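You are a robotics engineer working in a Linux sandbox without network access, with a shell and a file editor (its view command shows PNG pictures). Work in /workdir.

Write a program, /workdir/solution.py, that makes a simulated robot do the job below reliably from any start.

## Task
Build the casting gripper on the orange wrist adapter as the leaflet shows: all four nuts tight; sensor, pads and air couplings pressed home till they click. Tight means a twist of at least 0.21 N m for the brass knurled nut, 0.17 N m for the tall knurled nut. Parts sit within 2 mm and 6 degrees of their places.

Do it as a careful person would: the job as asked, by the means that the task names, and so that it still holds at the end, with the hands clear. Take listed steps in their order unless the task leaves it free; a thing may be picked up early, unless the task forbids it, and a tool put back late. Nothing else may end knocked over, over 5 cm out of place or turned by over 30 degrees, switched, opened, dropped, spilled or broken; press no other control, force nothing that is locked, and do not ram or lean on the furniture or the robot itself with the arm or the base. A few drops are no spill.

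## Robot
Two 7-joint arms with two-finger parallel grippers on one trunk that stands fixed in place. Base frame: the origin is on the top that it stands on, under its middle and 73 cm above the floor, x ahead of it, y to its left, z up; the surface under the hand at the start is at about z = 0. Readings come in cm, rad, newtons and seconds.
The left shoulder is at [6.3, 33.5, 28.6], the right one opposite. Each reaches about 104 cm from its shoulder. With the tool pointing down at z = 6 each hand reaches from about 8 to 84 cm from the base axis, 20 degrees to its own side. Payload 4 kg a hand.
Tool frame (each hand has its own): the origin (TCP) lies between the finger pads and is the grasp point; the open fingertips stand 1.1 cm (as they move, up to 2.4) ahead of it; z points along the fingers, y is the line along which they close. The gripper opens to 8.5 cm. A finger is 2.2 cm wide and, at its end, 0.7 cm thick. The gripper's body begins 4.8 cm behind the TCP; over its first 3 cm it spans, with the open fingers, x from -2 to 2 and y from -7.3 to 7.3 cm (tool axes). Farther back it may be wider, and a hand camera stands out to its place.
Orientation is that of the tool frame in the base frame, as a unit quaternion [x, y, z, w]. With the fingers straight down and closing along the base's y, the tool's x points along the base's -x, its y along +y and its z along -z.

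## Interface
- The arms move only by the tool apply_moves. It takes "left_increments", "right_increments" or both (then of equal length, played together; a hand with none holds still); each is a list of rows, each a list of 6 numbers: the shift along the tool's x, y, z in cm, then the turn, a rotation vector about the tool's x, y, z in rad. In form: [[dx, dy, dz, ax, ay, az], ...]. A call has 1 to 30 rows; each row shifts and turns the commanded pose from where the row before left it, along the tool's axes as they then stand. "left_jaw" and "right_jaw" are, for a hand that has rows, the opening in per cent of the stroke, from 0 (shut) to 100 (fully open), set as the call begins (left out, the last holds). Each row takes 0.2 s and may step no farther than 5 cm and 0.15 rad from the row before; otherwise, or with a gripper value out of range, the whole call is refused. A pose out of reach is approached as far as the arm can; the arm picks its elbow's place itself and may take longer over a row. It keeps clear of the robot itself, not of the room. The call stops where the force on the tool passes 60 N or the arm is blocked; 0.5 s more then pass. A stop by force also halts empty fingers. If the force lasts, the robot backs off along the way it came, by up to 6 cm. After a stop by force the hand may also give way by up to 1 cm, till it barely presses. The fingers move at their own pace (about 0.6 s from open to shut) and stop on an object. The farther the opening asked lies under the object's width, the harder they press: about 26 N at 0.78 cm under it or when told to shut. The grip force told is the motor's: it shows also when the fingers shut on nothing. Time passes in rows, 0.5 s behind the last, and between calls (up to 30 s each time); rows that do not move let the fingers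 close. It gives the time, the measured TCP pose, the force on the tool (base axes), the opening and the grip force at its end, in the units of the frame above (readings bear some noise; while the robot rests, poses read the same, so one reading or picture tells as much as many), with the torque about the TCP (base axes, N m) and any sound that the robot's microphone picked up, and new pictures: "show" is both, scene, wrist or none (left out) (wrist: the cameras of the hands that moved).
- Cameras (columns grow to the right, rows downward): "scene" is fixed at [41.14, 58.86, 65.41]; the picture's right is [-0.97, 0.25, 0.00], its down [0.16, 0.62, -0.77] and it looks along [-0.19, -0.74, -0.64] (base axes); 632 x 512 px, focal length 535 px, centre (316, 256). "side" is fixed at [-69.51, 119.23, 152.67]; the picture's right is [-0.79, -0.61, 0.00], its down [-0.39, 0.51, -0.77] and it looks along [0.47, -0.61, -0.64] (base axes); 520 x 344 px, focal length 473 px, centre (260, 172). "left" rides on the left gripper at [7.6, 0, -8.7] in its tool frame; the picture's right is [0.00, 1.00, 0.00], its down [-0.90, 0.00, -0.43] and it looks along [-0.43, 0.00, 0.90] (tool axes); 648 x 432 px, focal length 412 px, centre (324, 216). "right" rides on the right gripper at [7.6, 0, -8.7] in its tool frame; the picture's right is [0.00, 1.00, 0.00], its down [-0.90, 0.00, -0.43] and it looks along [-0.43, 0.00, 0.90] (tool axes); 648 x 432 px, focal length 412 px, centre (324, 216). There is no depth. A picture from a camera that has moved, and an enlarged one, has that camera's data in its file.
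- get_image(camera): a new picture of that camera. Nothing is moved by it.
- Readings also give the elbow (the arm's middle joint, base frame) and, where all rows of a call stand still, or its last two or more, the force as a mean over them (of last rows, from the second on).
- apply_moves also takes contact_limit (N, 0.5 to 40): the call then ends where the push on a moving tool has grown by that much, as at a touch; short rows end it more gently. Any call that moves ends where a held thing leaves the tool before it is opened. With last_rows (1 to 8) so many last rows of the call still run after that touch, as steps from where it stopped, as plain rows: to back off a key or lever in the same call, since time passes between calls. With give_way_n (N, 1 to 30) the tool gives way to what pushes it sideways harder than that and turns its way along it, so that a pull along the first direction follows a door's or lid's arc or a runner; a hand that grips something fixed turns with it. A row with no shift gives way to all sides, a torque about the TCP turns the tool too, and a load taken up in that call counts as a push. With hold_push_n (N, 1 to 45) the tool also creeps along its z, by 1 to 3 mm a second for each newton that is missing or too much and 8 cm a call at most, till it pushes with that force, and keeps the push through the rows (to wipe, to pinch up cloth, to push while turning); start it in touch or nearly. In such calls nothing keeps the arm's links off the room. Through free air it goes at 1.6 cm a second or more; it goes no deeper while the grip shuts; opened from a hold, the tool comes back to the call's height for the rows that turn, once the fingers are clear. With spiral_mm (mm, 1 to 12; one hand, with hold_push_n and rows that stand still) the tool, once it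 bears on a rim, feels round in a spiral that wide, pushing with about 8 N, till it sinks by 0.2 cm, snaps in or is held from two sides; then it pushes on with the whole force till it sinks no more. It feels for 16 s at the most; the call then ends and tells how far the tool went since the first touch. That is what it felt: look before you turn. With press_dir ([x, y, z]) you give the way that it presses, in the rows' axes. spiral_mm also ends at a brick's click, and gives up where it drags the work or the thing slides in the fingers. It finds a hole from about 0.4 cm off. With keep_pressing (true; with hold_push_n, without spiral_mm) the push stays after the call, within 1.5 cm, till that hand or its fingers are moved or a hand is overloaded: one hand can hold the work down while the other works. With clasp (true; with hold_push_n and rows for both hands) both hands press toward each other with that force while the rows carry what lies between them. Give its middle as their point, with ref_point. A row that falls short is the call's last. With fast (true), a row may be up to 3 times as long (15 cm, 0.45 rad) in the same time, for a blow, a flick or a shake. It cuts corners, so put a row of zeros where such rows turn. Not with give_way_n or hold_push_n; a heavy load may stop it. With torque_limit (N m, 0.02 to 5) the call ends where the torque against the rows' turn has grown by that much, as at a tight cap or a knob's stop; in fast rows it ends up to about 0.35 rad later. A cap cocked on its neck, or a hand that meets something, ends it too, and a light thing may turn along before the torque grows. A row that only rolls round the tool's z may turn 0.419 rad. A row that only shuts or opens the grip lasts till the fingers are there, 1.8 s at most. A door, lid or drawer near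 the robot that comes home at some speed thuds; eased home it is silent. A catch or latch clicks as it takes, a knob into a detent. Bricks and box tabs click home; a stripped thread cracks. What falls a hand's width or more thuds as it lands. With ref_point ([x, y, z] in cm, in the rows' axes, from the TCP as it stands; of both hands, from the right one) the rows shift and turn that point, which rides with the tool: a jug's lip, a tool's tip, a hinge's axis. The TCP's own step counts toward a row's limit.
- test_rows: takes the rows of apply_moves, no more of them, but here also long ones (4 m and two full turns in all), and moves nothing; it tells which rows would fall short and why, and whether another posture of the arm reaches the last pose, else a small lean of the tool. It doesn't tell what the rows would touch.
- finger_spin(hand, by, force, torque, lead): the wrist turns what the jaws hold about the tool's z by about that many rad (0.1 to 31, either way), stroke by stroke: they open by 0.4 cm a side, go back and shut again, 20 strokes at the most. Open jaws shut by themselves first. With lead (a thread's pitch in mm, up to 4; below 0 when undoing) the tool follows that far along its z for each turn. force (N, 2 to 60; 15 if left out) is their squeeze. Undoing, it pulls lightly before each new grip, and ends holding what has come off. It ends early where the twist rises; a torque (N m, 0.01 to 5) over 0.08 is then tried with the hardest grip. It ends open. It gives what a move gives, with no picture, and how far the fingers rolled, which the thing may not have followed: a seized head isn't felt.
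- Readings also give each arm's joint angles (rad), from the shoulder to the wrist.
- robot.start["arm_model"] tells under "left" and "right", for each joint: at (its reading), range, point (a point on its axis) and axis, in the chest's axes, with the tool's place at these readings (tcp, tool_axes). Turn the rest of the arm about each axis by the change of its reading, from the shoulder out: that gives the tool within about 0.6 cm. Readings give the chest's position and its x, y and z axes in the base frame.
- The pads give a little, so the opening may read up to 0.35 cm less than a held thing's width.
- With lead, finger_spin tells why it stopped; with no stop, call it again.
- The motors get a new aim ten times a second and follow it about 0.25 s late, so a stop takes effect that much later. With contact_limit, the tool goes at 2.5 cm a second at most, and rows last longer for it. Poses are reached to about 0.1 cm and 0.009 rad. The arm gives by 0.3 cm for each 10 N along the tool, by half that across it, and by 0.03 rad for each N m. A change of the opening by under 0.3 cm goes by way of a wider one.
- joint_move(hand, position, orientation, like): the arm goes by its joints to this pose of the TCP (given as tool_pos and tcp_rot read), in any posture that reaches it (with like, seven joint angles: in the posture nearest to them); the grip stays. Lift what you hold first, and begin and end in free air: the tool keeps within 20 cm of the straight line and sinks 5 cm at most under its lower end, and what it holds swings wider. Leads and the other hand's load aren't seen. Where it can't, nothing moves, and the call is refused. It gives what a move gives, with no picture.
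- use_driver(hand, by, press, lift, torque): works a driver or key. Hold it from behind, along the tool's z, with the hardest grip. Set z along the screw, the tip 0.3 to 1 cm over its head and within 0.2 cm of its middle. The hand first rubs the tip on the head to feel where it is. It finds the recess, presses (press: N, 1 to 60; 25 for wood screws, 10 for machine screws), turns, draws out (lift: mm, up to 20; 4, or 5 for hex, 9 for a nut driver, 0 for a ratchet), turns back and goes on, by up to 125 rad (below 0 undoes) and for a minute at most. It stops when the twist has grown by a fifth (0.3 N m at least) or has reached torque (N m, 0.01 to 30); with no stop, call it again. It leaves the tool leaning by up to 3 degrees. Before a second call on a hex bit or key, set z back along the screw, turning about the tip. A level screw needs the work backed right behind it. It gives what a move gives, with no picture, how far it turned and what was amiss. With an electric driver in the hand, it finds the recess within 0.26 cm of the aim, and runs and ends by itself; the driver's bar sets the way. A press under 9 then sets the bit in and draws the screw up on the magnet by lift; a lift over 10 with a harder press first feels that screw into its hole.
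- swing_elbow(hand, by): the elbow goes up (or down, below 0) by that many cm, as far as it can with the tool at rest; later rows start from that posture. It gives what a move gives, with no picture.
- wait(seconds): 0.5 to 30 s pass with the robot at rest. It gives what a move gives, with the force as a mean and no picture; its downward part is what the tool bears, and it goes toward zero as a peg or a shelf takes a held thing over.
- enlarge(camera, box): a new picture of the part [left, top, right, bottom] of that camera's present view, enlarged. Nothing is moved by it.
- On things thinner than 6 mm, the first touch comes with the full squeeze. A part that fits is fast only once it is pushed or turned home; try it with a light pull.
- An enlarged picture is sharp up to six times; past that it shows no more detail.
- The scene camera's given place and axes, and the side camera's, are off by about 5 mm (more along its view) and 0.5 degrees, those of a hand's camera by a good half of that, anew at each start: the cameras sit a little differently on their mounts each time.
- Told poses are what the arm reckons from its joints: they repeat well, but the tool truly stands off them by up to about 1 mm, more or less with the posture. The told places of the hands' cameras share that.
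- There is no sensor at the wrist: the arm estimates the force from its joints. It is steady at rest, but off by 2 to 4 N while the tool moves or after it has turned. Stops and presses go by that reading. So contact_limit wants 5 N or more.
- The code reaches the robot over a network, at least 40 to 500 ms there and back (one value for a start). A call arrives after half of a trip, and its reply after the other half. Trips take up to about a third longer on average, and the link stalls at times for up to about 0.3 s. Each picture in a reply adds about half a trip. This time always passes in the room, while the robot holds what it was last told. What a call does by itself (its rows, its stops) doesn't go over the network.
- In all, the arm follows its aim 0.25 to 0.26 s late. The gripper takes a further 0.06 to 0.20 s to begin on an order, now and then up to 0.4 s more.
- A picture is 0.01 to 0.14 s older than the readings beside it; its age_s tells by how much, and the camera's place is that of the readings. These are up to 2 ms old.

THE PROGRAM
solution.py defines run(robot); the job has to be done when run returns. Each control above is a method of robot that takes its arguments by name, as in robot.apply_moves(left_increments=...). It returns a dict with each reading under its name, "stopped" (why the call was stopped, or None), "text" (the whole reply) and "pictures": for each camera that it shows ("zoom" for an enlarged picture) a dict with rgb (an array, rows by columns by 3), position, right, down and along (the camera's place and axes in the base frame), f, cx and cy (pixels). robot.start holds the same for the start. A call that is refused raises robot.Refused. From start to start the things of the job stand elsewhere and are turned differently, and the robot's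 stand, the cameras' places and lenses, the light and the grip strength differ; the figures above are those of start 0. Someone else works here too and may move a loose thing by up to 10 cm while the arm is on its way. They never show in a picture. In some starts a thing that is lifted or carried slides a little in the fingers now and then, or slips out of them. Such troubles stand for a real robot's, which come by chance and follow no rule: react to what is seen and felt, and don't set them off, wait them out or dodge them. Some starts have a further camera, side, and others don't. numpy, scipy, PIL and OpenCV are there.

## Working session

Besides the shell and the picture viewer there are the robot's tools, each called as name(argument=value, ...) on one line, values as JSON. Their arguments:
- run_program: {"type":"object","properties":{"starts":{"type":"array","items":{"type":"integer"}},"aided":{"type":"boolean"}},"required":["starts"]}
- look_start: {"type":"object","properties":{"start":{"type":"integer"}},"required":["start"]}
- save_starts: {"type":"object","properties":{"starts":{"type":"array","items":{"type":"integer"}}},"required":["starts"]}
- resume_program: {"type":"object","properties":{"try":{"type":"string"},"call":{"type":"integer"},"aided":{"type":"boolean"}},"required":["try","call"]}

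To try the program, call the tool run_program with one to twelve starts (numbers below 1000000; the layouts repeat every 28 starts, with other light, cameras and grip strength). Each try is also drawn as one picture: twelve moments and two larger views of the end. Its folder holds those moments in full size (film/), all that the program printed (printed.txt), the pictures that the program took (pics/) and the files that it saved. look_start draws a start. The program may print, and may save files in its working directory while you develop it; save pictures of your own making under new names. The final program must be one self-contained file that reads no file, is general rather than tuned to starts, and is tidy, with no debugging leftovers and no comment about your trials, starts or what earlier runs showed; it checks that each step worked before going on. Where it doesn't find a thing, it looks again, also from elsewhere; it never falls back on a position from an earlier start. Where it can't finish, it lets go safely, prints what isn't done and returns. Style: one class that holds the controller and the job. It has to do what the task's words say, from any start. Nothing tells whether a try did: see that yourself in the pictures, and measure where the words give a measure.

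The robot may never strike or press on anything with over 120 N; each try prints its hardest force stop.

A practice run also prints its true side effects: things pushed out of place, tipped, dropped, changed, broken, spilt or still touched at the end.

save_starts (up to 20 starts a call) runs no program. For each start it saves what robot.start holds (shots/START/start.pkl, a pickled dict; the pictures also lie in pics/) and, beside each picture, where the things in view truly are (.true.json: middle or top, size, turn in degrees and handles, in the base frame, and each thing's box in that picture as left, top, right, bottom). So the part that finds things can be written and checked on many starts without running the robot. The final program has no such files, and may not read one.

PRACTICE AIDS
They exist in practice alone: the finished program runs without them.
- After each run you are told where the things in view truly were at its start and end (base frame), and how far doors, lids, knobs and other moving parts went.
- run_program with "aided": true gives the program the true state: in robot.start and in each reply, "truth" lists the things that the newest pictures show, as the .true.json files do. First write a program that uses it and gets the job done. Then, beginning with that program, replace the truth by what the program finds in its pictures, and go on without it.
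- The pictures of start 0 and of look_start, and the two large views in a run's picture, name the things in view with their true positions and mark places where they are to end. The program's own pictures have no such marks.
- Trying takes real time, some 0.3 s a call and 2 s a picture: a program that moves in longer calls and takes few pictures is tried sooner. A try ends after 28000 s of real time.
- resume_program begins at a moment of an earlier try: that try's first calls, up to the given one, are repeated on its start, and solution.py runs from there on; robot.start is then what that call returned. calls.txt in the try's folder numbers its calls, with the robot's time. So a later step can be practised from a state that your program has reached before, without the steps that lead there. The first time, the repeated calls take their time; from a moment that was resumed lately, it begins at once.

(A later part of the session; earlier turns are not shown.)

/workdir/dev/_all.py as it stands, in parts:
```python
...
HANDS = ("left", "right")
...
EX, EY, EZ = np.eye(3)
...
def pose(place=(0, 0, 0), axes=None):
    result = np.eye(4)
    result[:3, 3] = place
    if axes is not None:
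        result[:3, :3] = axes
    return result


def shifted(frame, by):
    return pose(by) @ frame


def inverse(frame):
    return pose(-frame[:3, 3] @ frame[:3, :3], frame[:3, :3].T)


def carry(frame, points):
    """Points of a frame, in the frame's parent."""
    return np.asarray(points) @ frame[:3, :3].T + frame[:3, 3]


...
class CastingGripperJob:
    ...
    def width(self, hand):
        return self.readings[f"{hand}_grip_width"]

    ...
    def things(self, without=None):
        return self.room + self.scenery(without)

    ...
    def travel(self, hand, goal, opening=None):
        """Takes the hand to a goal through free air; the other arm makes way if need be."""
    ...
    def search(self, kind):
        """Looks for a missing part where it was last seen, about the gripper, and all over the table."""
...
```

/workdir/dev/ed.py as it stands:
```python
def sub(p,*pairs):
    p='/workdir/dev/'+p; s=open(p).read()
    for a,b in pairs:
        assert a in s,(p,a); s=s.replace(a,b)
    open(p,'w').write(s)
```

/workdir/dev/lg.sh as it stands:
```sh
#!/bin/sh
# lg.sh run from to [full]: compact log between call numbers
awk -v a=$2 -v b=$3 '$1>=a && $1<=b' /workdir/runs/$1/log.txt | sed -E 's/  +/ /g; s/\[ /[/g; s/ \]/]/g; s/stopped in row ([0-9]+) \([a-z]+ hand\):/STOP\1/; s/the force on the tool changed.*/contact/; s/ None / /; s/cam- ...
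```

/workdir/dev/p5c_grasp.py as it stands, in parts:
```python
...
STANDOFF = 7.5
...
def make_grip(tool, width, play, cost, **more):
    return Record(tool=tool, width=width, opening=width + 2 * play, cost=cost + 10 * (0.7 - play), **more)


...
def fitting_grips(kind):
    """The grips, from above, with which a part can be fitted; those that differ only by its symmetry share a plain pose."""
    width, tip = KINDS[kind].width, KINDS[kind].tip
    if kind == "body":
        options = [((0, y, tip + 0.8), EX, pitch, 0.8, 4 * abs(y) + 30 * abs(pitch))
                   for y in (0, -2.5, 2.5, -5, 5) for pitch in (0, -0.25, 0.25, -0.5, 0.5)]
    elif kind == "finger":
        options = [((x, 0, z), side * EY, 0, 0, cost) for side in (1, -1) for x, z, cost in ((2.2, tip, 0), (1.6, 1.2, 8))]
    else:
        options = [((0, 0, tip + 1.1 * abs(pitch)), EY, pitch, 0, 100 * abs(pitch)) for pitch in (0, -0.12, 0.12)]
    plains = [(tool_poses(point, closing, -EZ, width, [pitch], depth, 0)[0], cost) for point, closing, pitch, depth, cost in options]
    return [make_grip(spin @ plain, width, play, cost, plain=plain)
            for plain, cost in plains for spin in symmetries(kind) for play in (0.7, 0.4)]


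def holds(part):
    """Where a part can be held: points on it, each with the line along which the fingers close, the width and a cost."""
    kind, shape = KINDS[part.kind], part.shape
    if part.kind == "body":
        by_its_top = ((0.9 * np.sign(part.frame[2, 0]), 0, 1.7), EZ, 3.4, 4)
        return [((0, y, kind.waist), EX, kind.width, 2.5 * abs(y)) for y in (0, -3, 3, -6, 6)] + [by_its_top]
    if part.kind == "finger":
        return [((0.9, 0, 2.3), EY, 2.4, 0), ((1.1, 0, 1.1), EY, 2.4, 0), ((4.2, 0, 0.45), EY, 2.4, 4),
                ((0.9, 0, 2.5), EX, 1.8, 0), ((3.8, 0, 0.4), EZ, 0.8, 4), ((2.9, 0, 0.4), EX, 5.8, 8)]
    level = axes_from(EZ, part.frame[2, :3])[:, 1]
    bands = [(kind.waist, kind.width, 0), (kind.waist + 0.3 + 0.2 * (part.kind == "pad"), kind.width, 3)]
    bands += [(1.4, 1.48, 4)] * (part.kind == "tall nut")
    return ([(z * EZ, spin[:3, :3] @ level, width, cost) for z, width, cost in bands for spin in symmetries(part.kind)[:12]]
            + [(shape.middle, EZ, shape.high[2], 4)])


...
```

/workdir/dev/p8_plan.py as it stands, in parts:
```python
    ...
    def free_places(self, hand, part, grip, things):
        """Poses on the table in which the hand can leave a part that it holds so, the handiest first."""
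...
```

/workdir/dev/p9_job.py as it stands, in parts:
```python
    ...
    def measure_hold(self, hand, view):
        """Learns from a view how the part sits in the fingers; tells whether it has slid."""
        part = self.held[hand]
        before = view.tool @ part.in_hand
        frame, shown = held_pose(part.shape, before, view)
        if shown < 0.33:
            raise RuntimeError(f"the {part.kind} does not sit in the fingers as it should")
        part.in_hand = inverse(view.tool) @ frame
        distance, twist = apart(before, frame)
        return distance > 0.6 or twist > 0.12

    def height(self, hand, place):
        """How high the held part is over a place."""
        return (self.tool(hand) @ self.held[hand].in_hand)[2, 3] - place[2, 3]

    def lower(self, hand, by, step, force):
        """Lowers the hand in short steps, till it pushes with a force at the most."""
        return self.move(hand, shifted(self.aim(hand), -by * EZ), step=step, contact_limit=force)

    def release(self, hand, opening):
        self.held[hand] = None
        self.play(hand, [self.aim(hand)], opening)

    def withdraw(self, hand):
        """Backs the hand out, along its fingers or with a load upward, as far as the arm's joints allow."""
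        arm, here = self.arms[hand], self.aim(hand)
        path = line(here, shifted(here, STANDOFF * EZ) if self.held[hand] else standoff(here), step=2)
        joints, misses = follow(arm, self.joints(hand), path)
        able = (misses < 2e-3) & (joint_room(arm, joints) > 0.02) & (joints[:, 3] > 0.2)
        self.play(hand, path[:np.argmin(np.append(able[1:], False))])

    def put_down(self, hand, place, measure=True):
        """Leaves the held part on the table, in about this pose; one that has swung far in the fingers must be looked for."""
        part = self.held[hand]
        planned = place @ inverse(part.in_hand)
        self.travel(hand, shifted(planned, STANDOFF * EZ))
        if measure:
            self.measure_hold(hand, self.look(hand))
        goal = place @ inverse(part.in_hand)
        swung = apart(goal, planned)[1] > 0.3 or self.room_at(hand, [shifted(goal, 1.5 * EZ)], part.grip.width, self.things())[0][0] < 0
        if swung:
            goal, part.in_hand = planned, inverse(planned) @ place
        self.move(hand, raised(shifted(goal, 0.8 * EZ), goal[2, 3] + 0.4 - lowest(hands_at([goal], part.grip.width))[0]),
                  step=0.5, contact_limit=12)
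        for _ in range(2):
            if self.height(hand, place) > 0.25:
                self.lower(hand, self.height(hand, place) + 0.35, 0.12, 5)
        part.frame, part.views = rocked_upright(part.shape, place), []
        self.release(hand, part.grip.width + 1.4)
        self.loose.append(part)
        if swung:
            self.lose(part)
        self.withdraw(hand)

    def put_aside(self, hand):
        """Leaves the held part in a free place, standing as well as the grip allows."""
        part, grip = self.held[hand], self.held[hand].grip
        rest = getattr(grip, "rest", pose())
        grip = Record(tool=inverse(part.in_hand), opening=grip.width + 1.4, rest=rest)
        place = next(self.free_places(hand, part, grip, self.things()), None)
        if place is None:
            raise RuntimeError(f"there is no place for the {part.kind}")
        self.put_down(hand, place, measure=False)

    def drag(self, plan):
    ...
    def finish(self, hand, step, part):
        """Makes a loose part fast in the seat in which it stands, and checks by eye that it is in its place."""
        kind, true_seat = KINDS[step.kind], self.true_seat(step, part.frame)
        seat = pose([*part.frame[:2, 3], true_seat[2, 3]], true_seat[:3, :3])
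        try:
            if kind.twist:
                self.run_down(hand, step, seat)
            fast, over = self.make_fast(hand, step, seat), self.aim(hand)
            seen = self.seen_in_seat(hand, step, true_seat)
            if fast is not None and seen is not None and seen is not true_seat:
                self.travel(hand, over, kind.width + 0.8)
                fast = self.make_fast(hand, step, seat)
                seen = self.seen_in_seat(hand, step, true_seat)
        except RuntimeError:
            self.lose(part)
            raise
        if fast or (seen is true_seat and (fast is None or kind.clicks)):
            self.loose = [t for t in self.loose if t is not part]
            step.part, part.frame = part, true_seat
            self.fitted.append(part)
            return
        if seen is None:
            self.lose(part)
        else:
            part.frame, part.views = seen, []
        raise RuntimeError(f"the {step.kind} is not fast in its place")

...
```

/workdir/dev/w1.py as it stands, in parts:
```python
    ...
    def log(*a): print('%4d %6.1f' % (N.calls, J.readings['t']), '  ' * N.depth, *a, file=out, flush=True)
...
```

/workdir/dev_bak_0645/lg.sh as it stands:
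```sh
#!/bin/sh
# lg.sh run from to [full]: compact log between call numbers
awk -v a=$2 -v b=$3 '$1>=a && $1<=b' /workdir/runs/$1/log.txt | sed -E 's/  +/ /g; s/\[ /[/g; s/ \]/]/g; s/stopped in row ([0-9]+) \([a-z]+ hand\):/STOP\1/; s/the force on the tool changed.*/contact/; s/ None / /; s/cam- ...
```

```bash
cd /workdir; sed -n 193,222p runs/023_start178/log.txt | cut -c1-250; python3 dev/rl.py 023_start178 a178 $(grep -E "^ *(12[3-9]|13[0-7]) .* look " runs/023_start178/log.txt | sed -E 's/.* v0*([0-9]+) .*/\1/')
```

```text
 122  300.9  > advance step1:body
 122  300.9    > plan_for step1:body
 122  300.9    < plan_for plan(left body@[17.91 -4.24  3.2 ] T0 s126.7 c32 g0.67 tool [17.31 -9.54  3.33]/[165.7 -96.5] open 5.8 place None) cpu 0
 122  300.9    > take plan(left body@[17.91 -4.24  3.2 ] T0 s126.7 c32 g0.67 tool [17.31 -9.54  3.33]/[165.7 -96.5] open 5.8 place None)
 122  300.9      > make_way right [..]
 123  306.5        play r 18 None  at [ 25.16 -38.88  38.62] err [0.04 0.03 0.05] [ 5 -2 -2] F [-3  2 -6] Tz -0.25 w 0.0 q [ 0.2 -0.3  0.3  1.8  0.1  1.6  1. ] 
 124  310.5      play l 14 5.80  at [ 16.61 -11.55  11.11] err [-0.48 -0.11  0.27] [-3  4 -4] F [-2  1 -1] Tz 0.1 w 5.8 q [ 1.1  0.8 -0.5  1.5  0.4  1.2  0. ] 
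 125  311.7      play l 1 5.80  at [ 17.14 -11.37  10.91] err [0.05 0.07 0.07] [-6  4 -3] F [-3  1  1] Tz -0.17 w 5.8 q [ 1.1  0.8 -0.5  1.5  0.4  1.2  0. ] 
 126  311.7      look l v040 cam-tcp [-0.01 -0.   -0.01]
 126  311.7      moved [0.03,0.00] body@[17.89 -4.25  3.2 ] T0 s59.9 est-true [-0.01 -0.05  0.  ] tilt 0.0 true 0 yaw 173.5 true -96.0
 127  313.9      play l 1 None {'contact_limit': '15'} at [ 17.13 -11.38  10.93] err [0.06 0.07 0.09] [-6  4 -4] F [0 0 0] Tz -0.03 w 5.8 q [ 1.1  0.8 -0.5  1.5  0.4  1.2  0. ] 
 128  318.0      play l 2 None {'contact_limit': '9'} at [17.3  -9.56  3.33] err [ 0.02 -0.01 -0.01] [-6  4 -4] F [ 2  0 -1] Tz 0.11 w 5.8 q [ 1.1  0.9 -0.4  1.6  0.4  1.  -0. ] 
 129  319.9      play l 1 0  at [17.29 -9.55  3.35] err [0.01 0.   0.01] [-6  4 -4] F [ 2 -1 -1] Tz 0.21 w 4.39 q [ 1.1  0.9 -0.4  1.6  0.4  1.  -0. ] 
 130  323.9      play l 9 None {'contact_limit': '20'} at [17.31 -9.51 10.89] err [0.03 0.04 0.05] [-6  6  2] F [-1  0 -6] Tz -0.16 w 4.39 q [ 1.1  0.7 -0.5  1.6  0.4  1.2  0. ] 
 130  323.9    > insert left step1:body
 131  330.9      play l 29 None  at [30.85  2.53 14.92] err [ 0.03  0.22 -0.18] [ 2 10 -1] F [-1  4  0] Tz 0.05 w 4.39 q [ 0.8  0.3  0.1  2.1 -0.4  0.6 -2. ] 
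 132  330.9      look l v041 cam-tcp [-0.02  0.01  0.05]
 132  330.9      in hand change [0.33 0.01 2.13] [ 0.42 21.81 -0.56] agree [16.2 52.8] est-true [ 0.03  0.21 -0.02] tilt 21.8 true 20 yaw 0.7 true 90.0
 133  334.1      play l 4 None  at [30.94  3.08 14.9 ] err [ 0.09  0.12 -0.13] [8 2 1] F [ 0  1 -4] Tz 0.13 w 4.39 q [-0.1  0.4 -0.7  2.3 -1.1  0.3 -1. ] 
 134  334.1      look l v042 cam-tcp [ 0.01 -0.09  0.07]
 134  334.1      in hand change [0.48 0.01 0.95] [ 0.04 10.15  0.61] agree [16.  36.9] est-true [ 0.06 -0.37  1.28] tilt 10.3 true 20 yaw -0.2 true 90.0
 135  337.4      play l 4 None  at [30.91  3.32 15.02] err [0.12 0.09 0.05] [-10   2   6] F [ 2  1 -1] Tz 0.1 w 4.39 q [-0.3  0.6 -0.8  2.4 -1.7  0.3 -0.3] 
 136  339.5      swing_elbow [-0.   0.5 -0.4  2.4 -1.6  0.6 -0.3] sag 0.6
 137  339.5      look l v043 cam-tcp [0.01 0.05 0.03]
 137  339.5      in hand change [0.6  0.   0.88] [-0.12 14.8   0.21] agree [22.6 34.6] est-true [ 0.07 -0.49  1.2 ] tilt 14.5 true 20 yaw -0.2 true 90.0
 137  339.5    ! insert the body does not go into its seat
 137  339.5  ! advance the body does not go into its seat
 137  339.5  > recover
 137  339.5    > put_aside left
 137  339.5    ! put_aside there is no place for the body
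```

View /workdir/pics/a178.png

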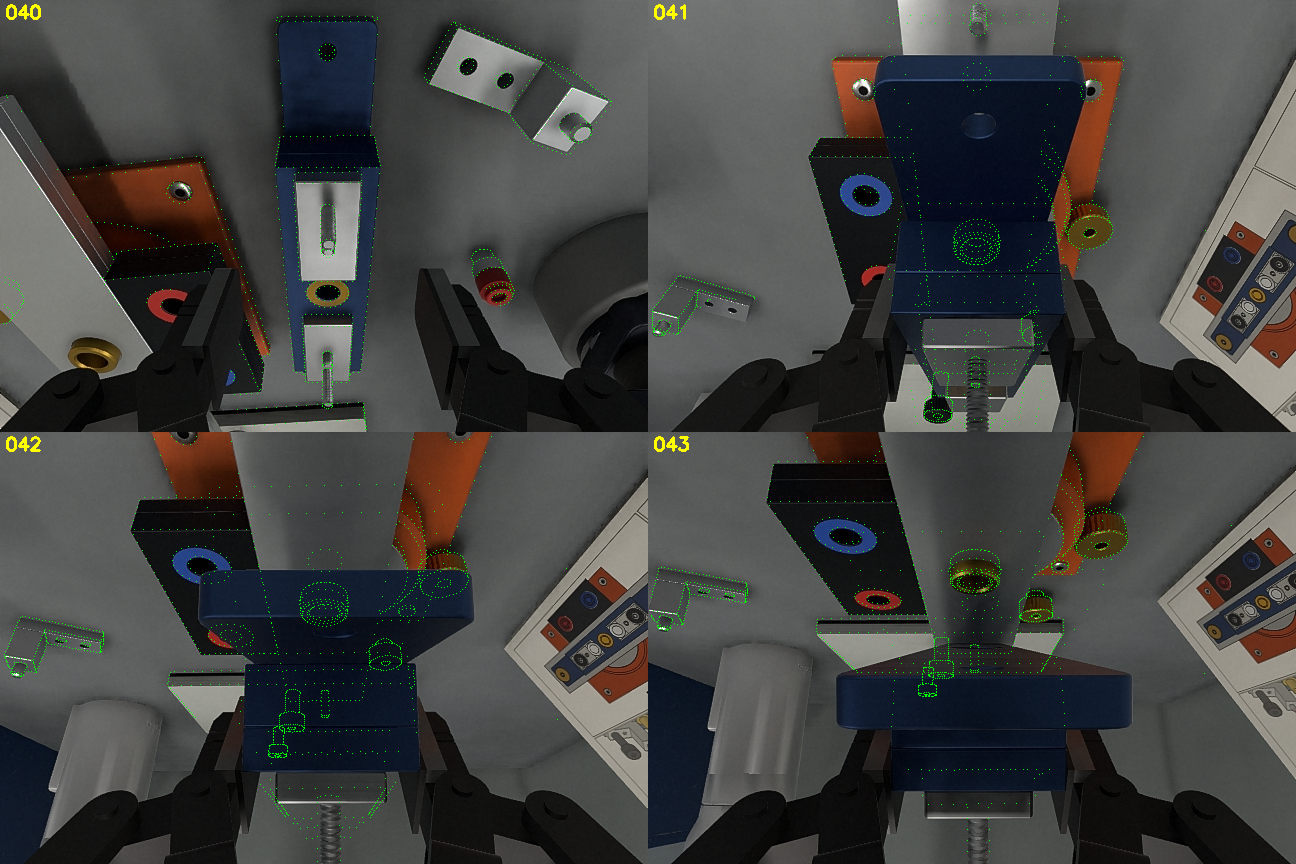

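```bash
cd /workdir; python3 - <<'E'
import glob,re,numpy as np
for f in sorted(glob.glob('runs/0[12]*/log.txt')):
    L=open(f).read().split('\n'); cur=None
    for l in L:
        m=re.search(r'^\s*(\d+)\s+([\d.]+)\s+> take plan\((\w+) (.*?)@\[([^\]]*)\] T(\d+).*? c(\d+) .*?tool \[([^\]]*)\]/\[([^\]]*)\].*place (\S+)',l)
        if m:
            if cur and cur[1]: print(*cur[0],cur[1])
            cur=None
            if m.group(4)=='body':
                a=np.array(m.group(5).split(),float); b=np.array(m.group(8).split(),float); t=float(m.group(9).split()[0]); t0=float(m.group(2))
                d=np.linalg.norm((a-b)[:2])
                if d>1: cur=((f.split('/')[1],m.group(1),'T'+m.group(6),'off %.1f lean %.0f'%(d,180-t),'fit' if m.group(10).startswith('None') else 'move'),[])
        m=re.search(r'^\s*(\d+)\s+([\d.]+)\s+in hand change \[[^\]]*\] \[([^\]]*)\]',l)
        if m and cur and len(cur[1])<5: cur[1].append((round(float(m.group(2))-t0),round(float(m.group(3).split()[1]),1)))
    if cur and cur[1]: print(*cur[0],cur[1])
E
```

```text
013_start11 77 T0 off 2.5 lean 0 fit [(20, -1.4), (51, 0.5), (78, -2.8), (80, 0.0)]
013_start12 104 T0 off 6.7 lean 21 move [(18, 14.4)]
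014_start39 111 T0 off 2.5 lean 0 fit [(21, -0.8), (63, -1.5)]
015_start30 76 T0 off 3.2 lean 29 fit [(20, -0.4), (22, 0.1)]
016_start28 303 T0 off 5.3 lean 14 fit [(15, -0.3)]
016_start30 103 T0 off 3.2 lean 29 fit [(20, 3.0)]
016_start43 108 T0 off 6.9 lean 18 move [(24, 2.6)]
017_start107 112 T0 off 6.5 lean 26 move [(25, -21.6)]
020_start149 131 T0 off 5.7 lean 29 fit [(28, 10.9), (30, 4.8), (31, 0.8)]
021_start43 135 T0 off 6.7 lean 29 move [(18, -0.4)]
022_start43 122 T0 off 6.9 lean 21 move [(21, 0.8)]
023_start178 122 T0 off 5.3 lean 14 fit [(30, 21.8), (33, 10.2), (39, 14.8)]
023_start180 180 T90 off 1.5 lean 4 move [(36, -0.9)]
```

```bash
cd /workdir/dev; cat ed.py; python3 - <<'E'
from ed import sub
sub('p5c_grasp.py',
("""        options = [((0, y, tip + 0.8), EX, pitch, 0.8, 4 * abs(y) + 30 * abs(pitch))
                   for y in (0, -2.5, 2.5, -5, 5) for pitch in (0, -0.25, 0.25, -0.5, 0.5)]""",
"""        options = [((0, y, tip + 0.8), EX, pitch, 0.8, 4 * abs(y) + 30 * abs(pitch))
                   for y in (0, -2.5, 2.5) for pitch in (0, -0.25, 0.25, -0.5, 0.5)]"""),
("for y in (0, -3, 3, -6, 6)] + [by_its_top]", "for y in (0, -3, 3, -4.5, 4.5, -6, 6)] + [by_its_top]"))
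sub('p9_job.py',
("""        planned = place @ inverse(part.in_hand)
        self.travel(hand, shifted(planned, STANDOFF * EZ))
""","""        planned = place @ part.grip.tool
        hang = carry(planned @ part.in_hand, part.shape.points)[:, 2].min()
        self.travel(hand, shifted(planned, max(STANDOFF, 3 - hang) * EZ))
"""),
("""        part, grip = self.held[hand], self.held[hand].grip
        rest = getattr(grip, "rest", pose())
        grip = Record(tool=inverse(part.in_hand), opening=grip.width + 1.4, rest=rest)
        place = next(self.free_places(hand, part, grip, self.things()), None)
        if place is None:
            raise RuntimeError(f"there is no place for the {part.kind}")
        self.put_down(hand, place, measure=False)
""","""        part = self.held[hand]
        self.put_down(hand, next(self.free_places(hand, part, part.grip, self.things()), part.frame), measure=False)

    def let_go(self, hand):
        \"\"\"Lowers the held part onto whatever is under it, and leaves it there.\"\"\"
        self.lower(hand, self.height(hand, pose()), 0.5, 8)
        self.release(hand, self.width(hand) + 1.4)
        self.withdraw(hand)
"""),
("""        except RuntimeError:
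            print("The hands could not be taken clear.")
""","""        except RuntimeError:
            print("The hands could not be taken clear.")
            for hand in filter(self.held.get, HANDS):
                with contextlib.suppress(RuntimeError):
                    self.let_go(hand)
"""))
sub('p5c_grasp.py',("make_grip(spin @ plain, width, play, cost, plain=plain)","make_grip(spin @ plain, width, play, cost, plain=plain, rest=pose())"))
E
grep -n "opening" p8_plan.py; sed -i 's/^DROP = .*/DROP = {}/' w1.py; cat t_dry.py; (python3 t_dry.py $(seq 0 27) > /tmp/dry.txt 2>&1 &)
```

```text
def sub(p,*pairs):
    p='/workdir/dev/'+p; s=open(p).read()
    for a,b in pairs:
        assert a in s,(p,a); s=s.replace(a,b)
    open(p,'w').write(s)
27:        widths, openings, costs = np.array([(grip.width, grip.opening, grip.cost) for grip in grips]).T
34:                gaps[live] = np.minimum(gaps[live], self.room_at(hand, stops, openings[live], things + [part])[0] - share ** 2)
90:            gaps, joints = self.room_at(hand, frames @ grip.tool, grip.opening, standing)
91:            above = np.minimum(*(self.room_at(hand, tools, grip.opening, things)[0] for tools in
from t_plan import *
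def dry(L):
    J=job(L); R=J.robot; T=time.time(); out=[]
    J.confirm=lambda part,view:None
    J.seen_in_seat=lambda h,s,seat:seat
    J.measure_hold=lambda h,v:False
    J.survey=lambda:True
    take=J.take; am=R.apply_moves; cur=[0]
    def tk(plan): cur[0]=plan.grip.width; take(plan)
    J.take=tk
    def moves(**k):
        r=am(**k)
        for h in HANDS:
            if k.get(h+'_jaw')==0 or 'torque_limit' in k and h+'_jaw' in k: R.w[h]=cur[0]
        r=R.reply(); r['heard']='snap'; return r
    R.apply_moves=moves
    def spin(hand,**k): r=R.reply(); r['stopped']='twist'; return r
    R.finger_spin=spin
    J.lower=lambda h,by,step,force:J.move(h,shifted(J.aim(h),-min(by-.35,2.5 if force<10 else 1.15 if (by,force)==(3,12) else .3)*EZ),step=step)
    rr=J.roll_room
    def roll(*a): r=rr(*a); out.append(r); return r
    J.roll_room=roll
    import io,contextlib; buf=io.StringIO(); sp=J.set_posture
    def setp(h,*a): print('posture',h,sys._getframe(1).f_code.co_name,J.tool(h)[:3,3].round(),J.joints(h).round(1)); sp(h,*a)
    J.set_posture=setp; re=J.reach
    def reach(h,goal,o=None):
        q=J.joints(h); r=re(h,goal,o)
        if not r: print('no reach',h,sys._getframe(2).f_code.co_name,goal[:3,3].round(),'from',q.round(1),'now',J.joints(h).round(1),'want',postures(J.arms[h],[goal])[0][0].round(1),'gap',J.room_at(h,[goal],8.5,J.surroundings())[0].round(1))
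        return r
    J.reach=reach
    with contextlib.redirect_stdout(buf): J.build()
    ls=buf.getvalue().split('\n'); out="\n".join(ls if len(ls)<8 or os.environ.get("ALL") else ls[:2]+['... %d'%len(ls)]+ls[-4:])
    return L,round(R.t),len(R.log),round(time.time()-T),out,'J',sum(l[1]=='J' for l in R.log),'S',sum(l[1]=='S' for l in R.log),'minq6 %.2f'%min(q[5] for h,q in R.trace)
if __name__=='__main__':
    for r in Pool(2).imap(dry,[int(a) for a in sys.argv[1:]] or range(28)): print(r,flush=True)
```

```bash
cd /workdir; for r in 180 181 186; do echo == $r; cat runs/023_start$r/printed.txt; grep -n "! advance" runs/023_start$r/log.txt; done
```

```text
== 180
Setback: dropped on purpose.
Setback: the sensor is no longer where it was.
Setback: the blue coupling is no longer where it was.
Setback: the red coupling is no longer where it was.
Setback: the red coupling is no longer where it was.
The gripper is built.
t 1612 calls 656 cpu 138
227: 149  341.8  ! advance dropped on purpose
452: 286  769.9  ! advance the sensor is no longer where it was
878: 530 1357.5  ! advance the blue coupling is no longer where it was
998: 597 1495.1  ! advance the red coupling is no longer where it was
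1058: 628 1558.2  ! advance the red coupling is no longer where it was
== 181
Setback: the ring does not go into its seat.
The gripper is built.
t 1354 calls 489 cpu 71
258: 155  362.2  ! advance the ring does not go into its seat
== 186
Setback: the right hand did not get hold of the blue coupling.
The gripper is built.
t 1214 calls 456 cpu 84
708: 416 1143.6  ! advance the right hand did not get hold of the blue coupling
```

```bash
cd /workdir; dev/lg.sh 023_start180 520 640 | grep -v -E "off \[|look" | cut -c1-200
```

```text
 522 1345.9 < feel_for_seat sank 
 523 1347.1 play r 3 {cl'12'} at [35.75 -30.4 15.79] F [-2 -3 1] w 2.19 
 524 1349.0 HEARD snap
 524 1349.0 play r 8 {cl'22'} at [35.74 -30.39 15.59] F [-2 -2 1] w 2.19 STOP
 525 1350.4 > press_home right step10:pad [35.74 -30.62 12.9]/[0. 45.]
 525 1350.4 < press_home True 
 527 1351.8 seen-seat True est-true [-0.05 0.19 0.05] tilt 0.0 true 0 yaw 45.0 true 91.0 [0. 0. 0.]
 527 1351.8 > advance step11:blue coupling
 527 1351.8 < plan_for plan(left blue coupling@[15.76 -10.9 1.67] T0 s7.2 c7 g0.72 tool [15.76 -10.9 4.09]/[180. -25.3] open 3.2 place None) 
 530 1357.5 ! take the blue coupling is no longer where it was
 530 1357.5 ! advance the blue coupling is no longer where it was
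 530 1357.5 > recover
 530 1357.5 > advance step11:blue coupling
 530 1357.5 > search blue coupling
 534 1363.7 > take_stock [v102,v103]
 538 1370.7 examined [15.27 10.85 1.3] red coupling@[14.84 11.2 0.87] T87 s5.2 est-true [-0.06 0.1 -0.03] tilt 87.0 true 87 yaw 64.0 true -32.0
 542 1376.5 examined [22.02 10.84 1.3] blue coupling@[21.51 11.54 0.86] T88 s5.9 est-true [-0.19 0.04 -0.04] tilt 87.7 true 87 yaw 50.3 true -53.0
 542 1376.5 < plan_for plan(right blue coupling@[21.51 11.54 0.86] T88 s5.9 c10 g0.50 tool [21.8 11.77 2.91]/[179.9 39.] open 3.2 place [23.33 13.93 0.86]/[90. 60.]) cpu 1
 545 1385.9 moved [0.05,0.03] blue coupling@[21.55 11.55 0.86] T87 s5.3 est-true [-0.15 0.05 -0.04] tilt 87.2 true 87 yaw 49.1 true -53.0
 546 1387.0 play r 1 {cl'15'} at [22.05 11.79 10.51] F [0 -1 2] w 3.21 
 547 1388.6 play r 1 {cl'15'} at [21.8 11.68 10.43] F [0 1 0] w 3.21 
 548 1392.2 play r 2 {cl'9'} at [21.78 11.73 2.79] F [1 -1 2] w 3.21 
 550 1397.0 play r 9 {cl'20'} at [22.08 11.86 10.51] F [-1 0 -3] w 1.76 
 550 1397.0 > put_down right [23.33 13.93 0.86]/[90. 60.]
 552 1399.9 in hand change [0.01 0. 0.] [-0. -0.46 -0.] agree [9.8 15.7] est-true [-0.14 0.13 -0.] tilt 90.6 true 90 yaw 100.2 true -120.0
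 553 1403.6 play r 14 {cl'12'} at [25.35 13. 3.71] F [0 -1 2] w 1.76 
 554 1406.2 play r 10 {cl'5'} at [25.3 13.04 2.89] F [-1 1 0] w 1.76 STOP
 556 1408.6 > recover
 556 1408.6 > advance step11:blue coupling
 556 1408.6 < plan_for plan(right blue coupling@[24.77 13.09 0.86] T90 s5.3 c23 g0.46 tool [26.14 12.31 2.74]/[131.3 150.] open 2.8 place [24.77 10.09 0.]/[0. -179.5]) cpu 1
 558 1414.6 swing_elbow [0.7 0.8 -0.3 1.5 -0.2 1.1 0.4] sag 0.6
 560 1419.6 swing_elbow [0.5 0.9 -0.2 1.4 -0.6 1.3 2.2] sag 0.4
 562 1420.5 moved [0.35,0.04] blue coupling@[24.97 13.31 0.76] T88 s7.9 est-true [-0.13 0.11 -0.14] tilt 87.5 true 87 yaw -20.8 true -121.0
 563 1421.8 play r 2 {cl'15'} at [33.2 8.63 10.22] F [0 1 -1] w 2.83 
 564 1422.6 play r 1 {cl'15'} at [33. 8.61 10.18] F [0 0 -2] w 2.83 
 565 1427.5 play r 3 {cl'9'} at [26.26 12.55 2.71] F [0 0 1] w 2.83 
 567 1432.3 play r 9 {cl'20'} at [26.49 12.63 10.3] F [0 1 -4] w 1.76 
 567 1432.3 > put_down right [24.77 10.09 0.]/[0. -179.5]
 569 1437.5 in hand change [0.02 0.01 0.] [-0.28 0.09 0.25] agree [10. 17.3] est-true [-0.25 0.08 -0.03] tilt 0.2 true 1 yaw -179.7 true 79.0
 570 1441.2 play r 14 {cl'12'} at [26.77 10.23 4.08] F [0 1 -1] w 1.76 
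 571 1443.9 play r 10 {cl'5'} at [26.78 10.22 3.26] F [0 -2 1] w 1.76 STOP
 573 1446.7 > recover
 573 1446.7 > advance step11:blue coupling
 573 1446.7 < plan_for plan(left blue coupling@[24.77 10.09 1.67] T0 s7.9 c7 g0.72 tool [24.77 10.09 4.09]/[180. -59.5] open 3.2 place None) 
 576 1454.8 moved [0.30,0.00] blue coupling@[24.96 10.32 1.67] T0 s2.6 est-true [-0.14 0.12 -0.03] tilt 0.0 true 0 yaw -179.5 true 79.0
 577 1456.7 play l 1 {cl'15'} at [24.8 10.49 11.68] F [0 -1 0] w 3.24 
 578 1457.5 play l 1 {cl'15'} at [24.97 10.29 11.55] F [-1 0 0] w 3.24 
 579 1461.1 play l 2 {cl'9'} at [24.93 10.37 4.02] F [1 -1 1] w 3.24 
 581 1465.8 play l 9 {cl'20'} at [24.76 10.47 11.69] F [0 1 -2] w 1.81 
 583 1469.0 swing_elbow [0.9 -0.2 1.3 1.9 0.2 1.3 -0.2] sag 0.7
 586 1473.5 in hand change [-0.01 0.02 0.] [-0.11 0.2 0.] agree [6.1 15.7] est-true [-0.01 0.13 -0.03] tilt 0.2 true 0 yaw 90.1 true -11.0
 587 1476.5 play l 9 {cl'15'} at [30.15 -24.68 9.54] F [0 1 0] w 1.81 
 588 1477.3 play l 1 {cl'15'} at [30.26 -24.66 9.56] F [-1 0 0] w 1.81 
 589 1478.1 play l 1 {cl'15'} at [30.23 -24.73 9.58] F [2 0 0] w 1.81 
 590 1480.1 play l 7 {cl'6'} at [30.2 -24.75 8.9] F [0 0 1] w 1.81 STOP
 591 1482.3 HEARD snap
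 591 1482.3 play l 8 {cl'22'} at [30.19 -24.74 8.21] F [-3 5 12] w 1.81 
 592 1483.9 > press_home left step11:blue coupling [30.18 -24.71 4.2]/[0. 90.]
 592 1483.9 < press_home True 
 594 1485.3 seen-seat True est-true [-0.05 0.09 -0.03] tilt 0.0 true 1 yaw 90.0 true -11.0 [0. 0. 0.]
 594 1485.3 > advance step12:red coupling
 594 1485.3 < plan_for plan(right red coupling@[13.5 7.1 1.67] T0 s14.7 c9 g0.72 tool [13.5 7.1 4.09]/[180. 75.] open 3.2 place None) 
 597 1495.1 ! take the red coupling is no longer where it was
 597 1495.1 ! advance the red coupling is no longer where it was
 597 1495.1 > recover
 597 1495.1 > advance step12:red coupling
 597 1495.1 > search red coupling
 597 1495.1 < plan_for plan(right red coupling@[14.84 11.2 0.87] T87 s5.2 c9 g0.61 tool [14.9 11.28 3.1]/[172.1 51.5] open 3.2 place [14.33 13.93 0.86]/[90. 60.]) cpu 1
 599 1498.1 moved [0.14,0.05] red coupling@[14.81 11.25 0.92] T88 s4.9 est-true [-0.09 0.15 0.02] tilt 87.6 true 87 yaw 66.2 true -32.0
 600 1499.2 play r 1 {cl'15'} at [15.83 12.31 10.51] F [0 1 0] w 3.24 
 601 1500.0 play r 1 {cl'15'} at [15.63 12.22 10.6] F [0 0 1] w 3.24 
 602 1503.7 play r 2 {cl'9'} at [14.9 11.34 3.13] F [-1 0 1] w 3.24 
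 604 1508.4 play r 8 {cl'20'} at [15.08 11.49 10.57] F [1 1 -2] w 1.76 
 604 1508.4 > put_down right [14.33 13.93 0.86]/[90. 60.]
 606 1512.8 swing_elbow [1.5 0.6 0.4 1.8 -0.6 0.9 -1.3] sag 0.8
 607 1512.8 in hand change [-0.04 0.01 0.] [-0.04 0.42 -0.19] agree [11.3 19.4] est-true [-0.11 0.07 -0.02] tilt 89.9 true 90 yaw 50.6 true -119.0
 608 1516.5 play r 14 {cl'12'} at [16.24 12.99 3.69] F [1 0 4] w 1.76 
 609 1519.1 play r 9 {cl'5'} at [16.25 13.08 3.09] F [1 -1 -2] w 1.76 STOP
 611 1521.5 > recover
 611 1521.5 > advance step12:red coupling
 611 1521.5 < plan_for plan(right red coupling@[15.77 13.1 0.86] T90 s4.9 c22 g0.35 tool [16.99 12.39 2.84]/[147. -30.] open 3.2 place [18.77 10.1 0.]/[0. -179.3]) 
 613 1523.6 moved [0.26,0.04] red coupling@[15.83 13.35 0.83] T88 s8.9 est-true [-0.27 0.15 -0.07] tilt 87.7 true 87 yaw -12.6 true -111.0
 614 1524.9 play r 2 {cl'15'} at [21.1 10.58 10.26] F [2 -1 0] w 3.16 
 615 1525.7 play r 1 {cl'15'} at [20.82 10.46 10.45] F [2 0 -2] w 3.16 
 616 1529.9 play r 2 {cl'9'} at [16.89 12.69 2.92] F [-3 0 3] w 3.16 
 618 1534.7 play r 8 {cl'20'} at [17.23 12.76 10.4] F [0 2 -3] w 1.81 
 618 1534.7 > put_down right [18.77 10.1 0.]/[0. -179.3]
 620 1542.8 swing_elbow [0.8 1.1 -0.1 1.3 -0.6 1.6 2.5] sag 0.1
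 621 1542.8 in hand change [-0.04 -0. -0.] [0.08 -0.18 0.13] agree [9.1 20.5] est-true [-0.12 0.11 -0.18] tilt 0.1 true 1 yaw -179.3 true 156.0
 622 1546.5 play r 14 {cl'12'} at [20.96 10.16 3.73] F [-1 -1 0] w 1.81 
 623 1548.9 play r 9 {cl'5'} at [20.99 10.22 2.86] F [1 0 3] w 1.81 
 625 1551.9 > recover
 625 1551.9 > advance step12:red coupling
 625 1551.9 < plan_for plan(right red coupling@[18.77 10.1 1.67] T0 s8.9 c9 g0.72 tool [18.77 10.1 4.09]/[180. -149.3] open 3.2 place None) 
 628 1558.2 ! take the red coupling is no longer where it was
 628 1558.2 ! advance the red coupling is no longer where it was
 628 1558.2 > recover
 628 1558.2 > advance step12:red coupling
 628 1558.2 > search red coupling
 633 1568.7 > take_stock [v121,v122]
 635 1571.3 examined [18.52 10.1 1.3] red coupling@[18.95 10.2 1.67] T0 s12.9 est-true [-0.15 0.1 -0.03] tilt 0.0 true 0 yaw 0.0 true 156.0
 635 1571.3 < plan_for plan(right red coupling@[18.95 10.2 1.67] T0 s12.9 c9 g0.72 tool [18.95 10.2 4.09]/[180. 60.] open 3.2 place None) 
 638 1578.4 moved [0.08,0.00] red coupling@[19.02 10.17 1.67] T0 s7.4 est-true [-0.08 0.07 -0.03] tilt 0.0 true 0 yaw -0.0 true 156.0
 639 1579.5 play r 1 {cl'15'} at [19.28 10.32 11.55] F [-1 0 0] w 3.24 
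 640 1580.3 play r 1 {cl'15'} at [18.95 10.11 11.61] F [2 0 1] w 3.24 
```

```bash
cd /workdir; dev/lg.sh 023_start186 405 440 | cut -c1-200; dev/lg.sh 023_start181 110 175 | cut -c1-200
```

```text
 406 1123.1 look r v093 
 406 1123.1 in hand change [0.01 0.01 0.] [0.02 0.58 -0.01] agree [7.9 15.8] est-true [-0.14 -0.04 0.03] tilt 0.2 true 0 yaw 64.8 true 137.0
 407 1126.9 play r 14 {cl'12'} at [11.21 -64.08 4.4] F [1 -1 0] w 1.76 
 407 1126.9 off [-0.1 -0.01 0.85]
 408 1129.6 play r 10 {cl'5'} at [11.24 -64.11 3.55] F [1 0 0] w 1.76 STOP
 408 1129.6 off [-0.07 -0.05 -0.]
 410 1132.7 > advance step11:blue coupling
 410 1132.7 < plan_for plan(right blue coupling@[10.85 -64.08 1.67] T0 s9.3 c24 g0.72 tool [10.67 -64.3 4.21]/[173.1 49.7] open 3.2 place None) 
 412 1136.2 look r v094 
 412 1136.2 moved [0.03,0.00] blue coupling@[10.84 -64.12 1.67] T0 s7.1 est-true [-0.06 -0.02 -0.03] tilt 0.0 true 0 yaw 64.7 true 137.0
 413 1137.4 play r 1 {cl'15'} at [10. -64.95 11.75] F [0 1 0] w 3.19 
 414 1141.0 play r 2 {cl'9'} at [10.6 -64.3 4.19] F [-1 0 2] w 3.19 
 416 1143.6 ! take the right hand did not get hold of the blue coupling
 416 1143.6 ! advance the right hand did not get hold of the blue coupling
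 416 1143.6 > recover
 417 1145.2 > advance step11:blue coupling
 417 1145.2 > search blue coupling
 419 1146.9 look r v095 
 421 1150.3 look r v096 
 421 1150.3 > take_stock [v095,v096]
 423 1154.3 look r v097 
 423 1154.3 examined [15.35 -63.07 1.3] blue coupling@[15.53 -62.8 1.67] T0 s17.2 est-true [-0.07 0. -0.03] tilt 0.0 true 0 yaw 0.0 true 136.0
 423 1154.3 < plan_for plan(right blue coupling@[15.53 -62.8 1.67] T0 s17.2 c23 g0.72 tool [15.78 -62.65 4.21]/[173.1 -150.] open 3.2 place None) 
 425 1156.7 look r v098 
 425 1156.7 moved [0.05,0.00] blue coupling@[15.55 -62.84 1.67] T0 s7.9 est-true [-0.05 -0.04 -0.03] tilt 0.0 true 0 yaw 0.0 true 136.0
 426 1158.0 play r 1 {cl'15'} at [16.54 -62.21 11.67] F [0 -1 -1] w 3.15 
 427 1161.7 play r 2 {cl'9'} at [15.71 -62.65 4.16] F [1 -1 2] w 3.15 
 429 1166.4 play r 9 {cl'20'} at [15.72 -62.67 11.61] F [0 2 -1] w 1.76 
 431 1168.2 look r v099 
 431 1168.2 in hand change [-0.01 0.02 0.] [-0.2 0.11 -0.02] agree [8.8 17.1] est-true [0.03 -0.06 -0.08] tilt 0.3 true 0 yaw 0.2 true 135.0
 432 1171.2 play r 9 {cl'15'} at [25.39 -44.76 9.64] F [-1 0 1] w 1.76 
 433 1172.1 play r 1 {cl'15'} at [25.46 -44.68 9.78] F [1 -2 -2] w 1.76 
 434 1173.0 play r 1 {cl'15'} at [25.46 -44.83 9.78] F [-1 1 -1] w 1.76 
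 435 1173.8 play r 1 {cl'15'} at [25.39 -44.74 9.72] F [0 0 2] w 1.76 
 435 1173.8 off [-0.04 -0.01 1.37]
 436 1175.8 play r 7 {cl'6'} at [25.42 -44.7 9.01] F [0 -1 -3] w 1.76 STOP
 436 1175.8 off [-0.01 0.03 0.66]
 437 1178.2 HEARD snap
 437 1178.2 play r 8 {cl'22'} at [25.41 -44.71 8.36] F [0 0 1] w 1.76 STOP
 438 1179.4 > press_home right step11:blue coupling [25.21 -44.82 4.2]/[0. 0.1]
 438 1179.4 < press_home True 
 440 1180.9 look r v100 
 440 1180.9 seen-seat True est-true [0.02 -0.06 -0.03] tilt 0.0 true 0 yaw 0.1 true 135.0 [0. 0. 0.]
 440 1180.9 > advance step12:red coupling
 440 1180.9 < plan_for plan(right red coupling@[41.62 -12.46 1.67] T0 s17.4 c9 g0.72 tool [41.62 -12.46 4.09]/[180. -105.] open 3.2 place None) 
 111 263.1 look r v037 
 111 263.1 moved [0.13,0.00] ring@[48.47 12.97 0.62] T0 s11.4 est-true [-0.03 -0.03 0.02] tilt 0.0 true 180 yaw 30.0 true 19.0
 112 264.7 play r 1 {cl'15'} at [48.36 13.09 10.17] F [0 0 1] w 3.88 
 113 268.5 play r 2 {cl'9'} at [48.31 13.06 2.61] F [0 0 1] w 3.88 
 115 273.5 play r 9 {cl'20'} at [48.32 13.1 10.17] F [1 0 -2] w 2.49 
 117 276.5 look r v038 
 117 276.5 in hand change [0. -0.01 -0.04] [0.06 -0.37 -0.] agree [17.9 26.1] est-true [-0.06 0.03 0.02] tilt 0.8 true 179 yaw 90.1 true 79.0
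 118 279.7 play r 9 {cl'15'} at [35.63 -28. 8.17] F [0 -1 0] w 2.49 
 119 280.7 play r 1 {cl'15'} at [35.75 -28.12 8.15] F [0 2 0] w 2.49 
 119 280.7 > work_in right . [35.78 -27.99 4.56]/[0. 90.]
 119 280.7 off [0.02 0. 1.]
 121 288.2 off [-0.02 -0.07 0.59]
 122 289.9 play r 8 {cl'7'} at [35.74 -28.19 7.74] F [0 0 0] w 2.49 STOP
 122 289.9 off [-0.01 -0.07 0.59]
 122 289.9 < work_in False 
 125 294.1 look r v039 
 125 294.1 in hand change [0. -0. -0.] [0.01 0.02 -0.] agree [17.7 26.1] est-true [-0.05 0.02 -0.02] tilt 0.3 true 180 yaw 105.0 true 94.0
 126 297.2 play r 9 {cl'15'} at [35.64 -28.1 8.17] F [1 1 0] w 2.49 
 127 298.2 play r 1 {cl'15'} at [35.79 -28.09 8.18] F [0 -1 0] w 2.49 
 127 298.2 > work_in right . [35.78 -28. 4.59]/[0.1 105.]
 127 298.2 off [-0. 0.02 1.]
 129 305.8 off [0.01 -0.03 0.56]
 130 307.2 play r 8 {cl'7'} at [35.79 -28.14 7.74] F [0 0 1] w 2.49 STOP
 130 307.2 off [-0. -0.02 0.56]
 130 307.2 < work_in False 
 133 311.2 look r v040 
 133 311.2 in hand change [0. -0. -0.] [-0.08 -0. -0.] agree [17.8 26.3] est-true [-0.04 -0.04 -0.02] tilt 0.1 true 180 yaw 120.0 true 109.0
 134 314.4 play r 9 {cl'15'} at [35.65 -28.07 8.12] F [0 0 0] w 2.49 
 135 315.4 play r 1 {cl'15'} at [35.84 -28.1 8.14] F [0 0 1] w 2.49 
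 135 315.4 > work_in right . [35.77 -27.99 4.59]/[0.1 120.1]
 135 315.4 off [0.01 0.02 0.97]
 137 323.0 off [-0.05 -0.06 0.56]
 138 324.7 play r 8 {cl'7'} at [35.78 -28.17 7.74] F [0 0 1] w 2.49 STOP
 138 324.7 off [-0.06 -0.06 0.57]
 138 324.7 < work_in False 
 141 328.8 look r v041 
 141 328.8 in hand change [0. 0. -0.01] [0.04 -0.11 -0.] agree [18. 26.3] est-true [-0.07 0.02 0.] tilt 0.6 true 180 yaw 105.0 true 94.0
 142 331.9 play r 9 {cl'15'} at [35.67 -28.1 8.14] F [0 0 0] w 2.49 
 143 332.9 play r 1 {cl'15'} at [35.78 -28.16 8.19] F [1 0 0] w 2.49 
 143 332.9 > work_in right . [35.79 -27.99 4.59]/[0.1 105.]
 143 332.9 off [-0.02 -0.01 1.02]
 145 340.5 off [-0.04 -0.05 0.57]
 146 342.1 play r 8 {cl'7'} at [35.76 -28.18 7.74] F [0 0 1] w 2.49 STOP
 146 342.1 off [-0.05 -0.05 0.57]
 146 342.1 < work_in False 
 149 346.1 look r v042 
 149 346.1 in hand change [0. -0. -0.] [-0.09 -0.03 -0.] agree [17.9 26.1] est-true [-0.05 0.02 0.05] tilt 0.1 true 180 yaw 120.0 true 109.0
 150 349.2 play r 9 {cl'15'} at [35.62 -28.13 8.09] F [-1 1 -2] w 2.49 
 151 350.2 play r 1 {cl'15'} at [35.82 -28.11 8.2] F [0 -1 -1] w 2.49 
 151 350.2 > work_in right . [35.76 -27.99 4.6]/[0.1 120.1]
 151 350.2 off [-0.03 0.01 1.02]
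 153 357.8 off [-0.04 -0.09 0.56]
 154 359.6 play r 8 {cl'7'} at [35.78 -28.21 7.74] F [0 0 1] w 2.49 STOP
 154 359.6 off [-0.04 -0.09 0.56]
 154 359.6 < work_in False 
 155 362.2 ! insert the ring does not go into its seat
 155 362.2 ! advance the ring does not go into its seat
 155 362.2 > recover
 155 362.2 > put_aside right
 155 362.2 > put_down right [48.78 -17. 0.]/[0. 120.]
 157 369.1 play r 14 {cl'12'} at [48.69 -17.13 3.37] F [0 0 0] w 2.49 
 157 369.1 off [-0.17 0.01 0.8]
 158 371.9 play r 10 {cl'5'} at [48.63 -17.11 2.63] F [1 0 0] w 2.49 STOP
 158 371.9 off [-0.23 0.03 0.06]
 160 374.8 > advance step0:ring
 160 374.8 < plan_for plan(right ring@[48.78 -17. 0.62] T0 s11.4 c13 g0.39 tool [48.78 -17. 2.76]/[180. 75.] open 3.9 place None) 
 162 377.1 look r v043 
 162 377.1 moved [0.21,0.00] ring@[48.57 -16.99 0.62] T0 s13.3 no truth
 163 378.6 play r 1 {cl'15'} at [48.37 -16.96 10.28] F [0 1 0] w 3.88 
 164 379.6 play r 1 {cl'15'} at [48.61 -17.04 10.29] F [0 -1 -1] w 3.88 
 165 383.4 play r 2 {cl'9'} at [48.56 -17.07 2.74] F [0 0 0] w 3.88 
 167 388.6 play r 9 {cl'20'} at [48.41 -16.92 10.29] F [0 1 -1] w 2.49 
 169 390.2 look r v044 
 169 390.2 in hand change [-0.02 -0.02 -0.] [-0.18 -0.34 -0.] agree [17.6 26.7] est-true [0. -0.04 -0.02] tilt 0.5 true 180 yaw 134.8 true 125.0
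 170 393.5 play r 9 {cl'15'} at [35.64 -28.07 8.38] F [0 0 1] w 2.49 
 171 394.5 play r 1 {cl'15'} at [35.77 -28.05 8.37] F [-1 0 0] w 2.49 
 171 394.5 > work_in right . [35.79 -28.01 4.59]/[0. 135.]
 171 394.5 off [-0.04 0.05 1.02]
 173 402.1 off [-0.04 -0.06 0.41]
 174 403.5 play r 7 {cl'7'} at [35.76 -28.14 7.77] F [1 0 0] w 2.49 STOP
 174 403.5 off [-0.05 -0.06 0.41]
 174 403.5 < work_in True 
 175 404.7 > press_home right step0:ring [35.74 -28.06 4.6]/[0. 135.]
```

```bash
cd /workdir; grep -E "examined|DROP" runs/023_start180/log.txt | cut -c1-200; cat /tmp/dry.txt
```

```text
  37   66.7      examined [ 22.75 -27.66   3.  ] body@[ 22.78 -27.98   3.2 ] T0 s76.7 est-true [-0.02  0.02  0.  ] tilt 0.0 true 0 yaw -179.9 true -90.0
  39   79.0      examined [26.52 10.09  1.3 ] ring@[26.29 10.15  0.63] T0 s27.8 est-true [-0.01  0.05  0.03] tilt 0.0 true 0 yaw -0.0 true -93.0
  41   83.5      examined [13.27  7.1   1.3 ] red coupling@[13.5   7.1   1.67] T0 s14.7 est-true [-0.1   0.   -0.03] tilt 0.0 true 0 yaw 0.0 true -175.0
  45   92.4      examined [17.02  0.1   1.3 ] sensor@[17.03  0.09  1.59] T2 s7.4 est-true [-0.07 -0.01  0.19] tilt 1.6 true 0 yaw -144.2 true 177.0
  50  108.2      examined [ 18.26 -20.15   1.3 ] pad@[ 17.66 -20.01   1.06] T0 s8.6 est-true [-0.04  0.09 -0.04] tilt 0.0 true 0 yaw 0.0 true 45.0
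  52  114.7      examined [ 39.76 -14.91   1.3 ] blue coupling@[ 39.83 -14.65   1.67] T0 s11.3 est-true [-0.17  0.15 -0.03] tilt 0.0 true 0 yaw -0.0 true 170.0
  54  121.7      examined [ 32.25 -37.91   1.3 ] finger@[ 30.91 -35.31   3.04] T0 s20.2 est-true [0.01 0.09 0.04] tilt 0.0 true 0 yaw 101.5 true 102.0
  56  126.2      examined [ 36.49 -60.16   1.3 ] tall nut@[ 36.18 -59.67   3.38] T0 s14.1 est-true [-0.02  0.13 -0.02] tilt 0.0 true 0 yaw -0.0 true 72.0
  58  129.9      examined [ 25.24 -64.91   1.3 ] finger@[ 23.96 -64.7    2.21] T0 s30.8 est-true [-0.04  0.1   0.01] tilt 0.0 true 0 yaw -164.8 true -164.0
  60  132.7      examined [ 16.24 -58.4    1.3 ] tall nut@[ 16.46 -58.27   1.88] T0 s15.9 est-true [-0.04  0.13 -0.02] tilt 0.0 true 0 yaw 0.0 true 73.0
  62  136.0      examined [ 15.49 -54.15   1.3 ] brass nut@[ 15.14 -54.09   1.  ] T0 s15.5 est-true [-0.06  0.11 -0.  ] tilt 0.0 true 0 yaw -0.0 true 1.0
  64  143.0      examined [ 48.24 -56.42   1.3 ] brass nut@[ 48.36 -56.48   1.  ] T0 s10.5 est-true [-0.04  0.12 -0.  ] tilt 0.0 true 0 yaw 0.0 true -132.0
  68  153.8      examined [ 31.26 -22.66   2.13] nothing
  72  165.1      examined [32.51 -8.66  2.8 ] pad@[32.31 -7.7   2.67] T2 s9.5 est-true [0.01 0.1  0.07] tilt 2.4 true 0 yaw -118.5 true 73.0
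 144  324.5      DROP at [27.77 16.27  9.  ]/[ 83.1 -90. ]
 156  352.6        examined [ 41.51 -18.91   3.  ] nothing
 180  415.5        examined [17.52  0.85  3.  ] body@[15.72  0.03  2.24] T90 s34.8 est-true [-0.08  0.13  0.04] tilt 89.5 true 90 yaw -40.8 true 68.0
 296  787.1        examined [12.77  2.1   1.3 ] sensor@[12.6   2.12  0.73] T89 s7.5 est-true [-0.1   0.12 -0.07] tilt 89.2 true 90 yaw 145.4 true 43.0
 538 1370.7        examined [15.27 10.85  1.3 ] red coupling@[14.84 11.2   0.87] T87 s5.2 est-true [-0.06  0.1  -0.03] tilt 87.0 true 87 yaw 64.0 true -32.0
 542 1376.5        examined [22.02 10.84  1.3 ] blue coupling@[21.51 11.54  0.86] T88 s5.9 est-true [-0.19  0.04 -0.04] tilt 87.7 true 87 yaw 50.3 true -53.0
 635 1571.3        examined [18.52 10.1   1.3 ] red coupling@[18.95 10.2   1.67] T0 s12.9 est-true [-0.15  0.1  -0.03] tilt 0.0 true 0 yaw 0.0 true 156.0
(0, 811, 315, 16, 'The gripper is built.\n', 'J', 2, 'S', 7, 'minq6 0.29')
(1, 771, 294, 12, 'The gripper is built.\n', 'J', 2, 'S', 6, 'minq6 0.28')
(2, 687, 264, 11, 'The gripper is built.\n', 'J', 2, 'S', 5, 'minq6 0.31')
(3, 762, 298, 20, 'The gripper is built.\n', 'J', 2, 'S', 5, 'minq6 -0.09')
```

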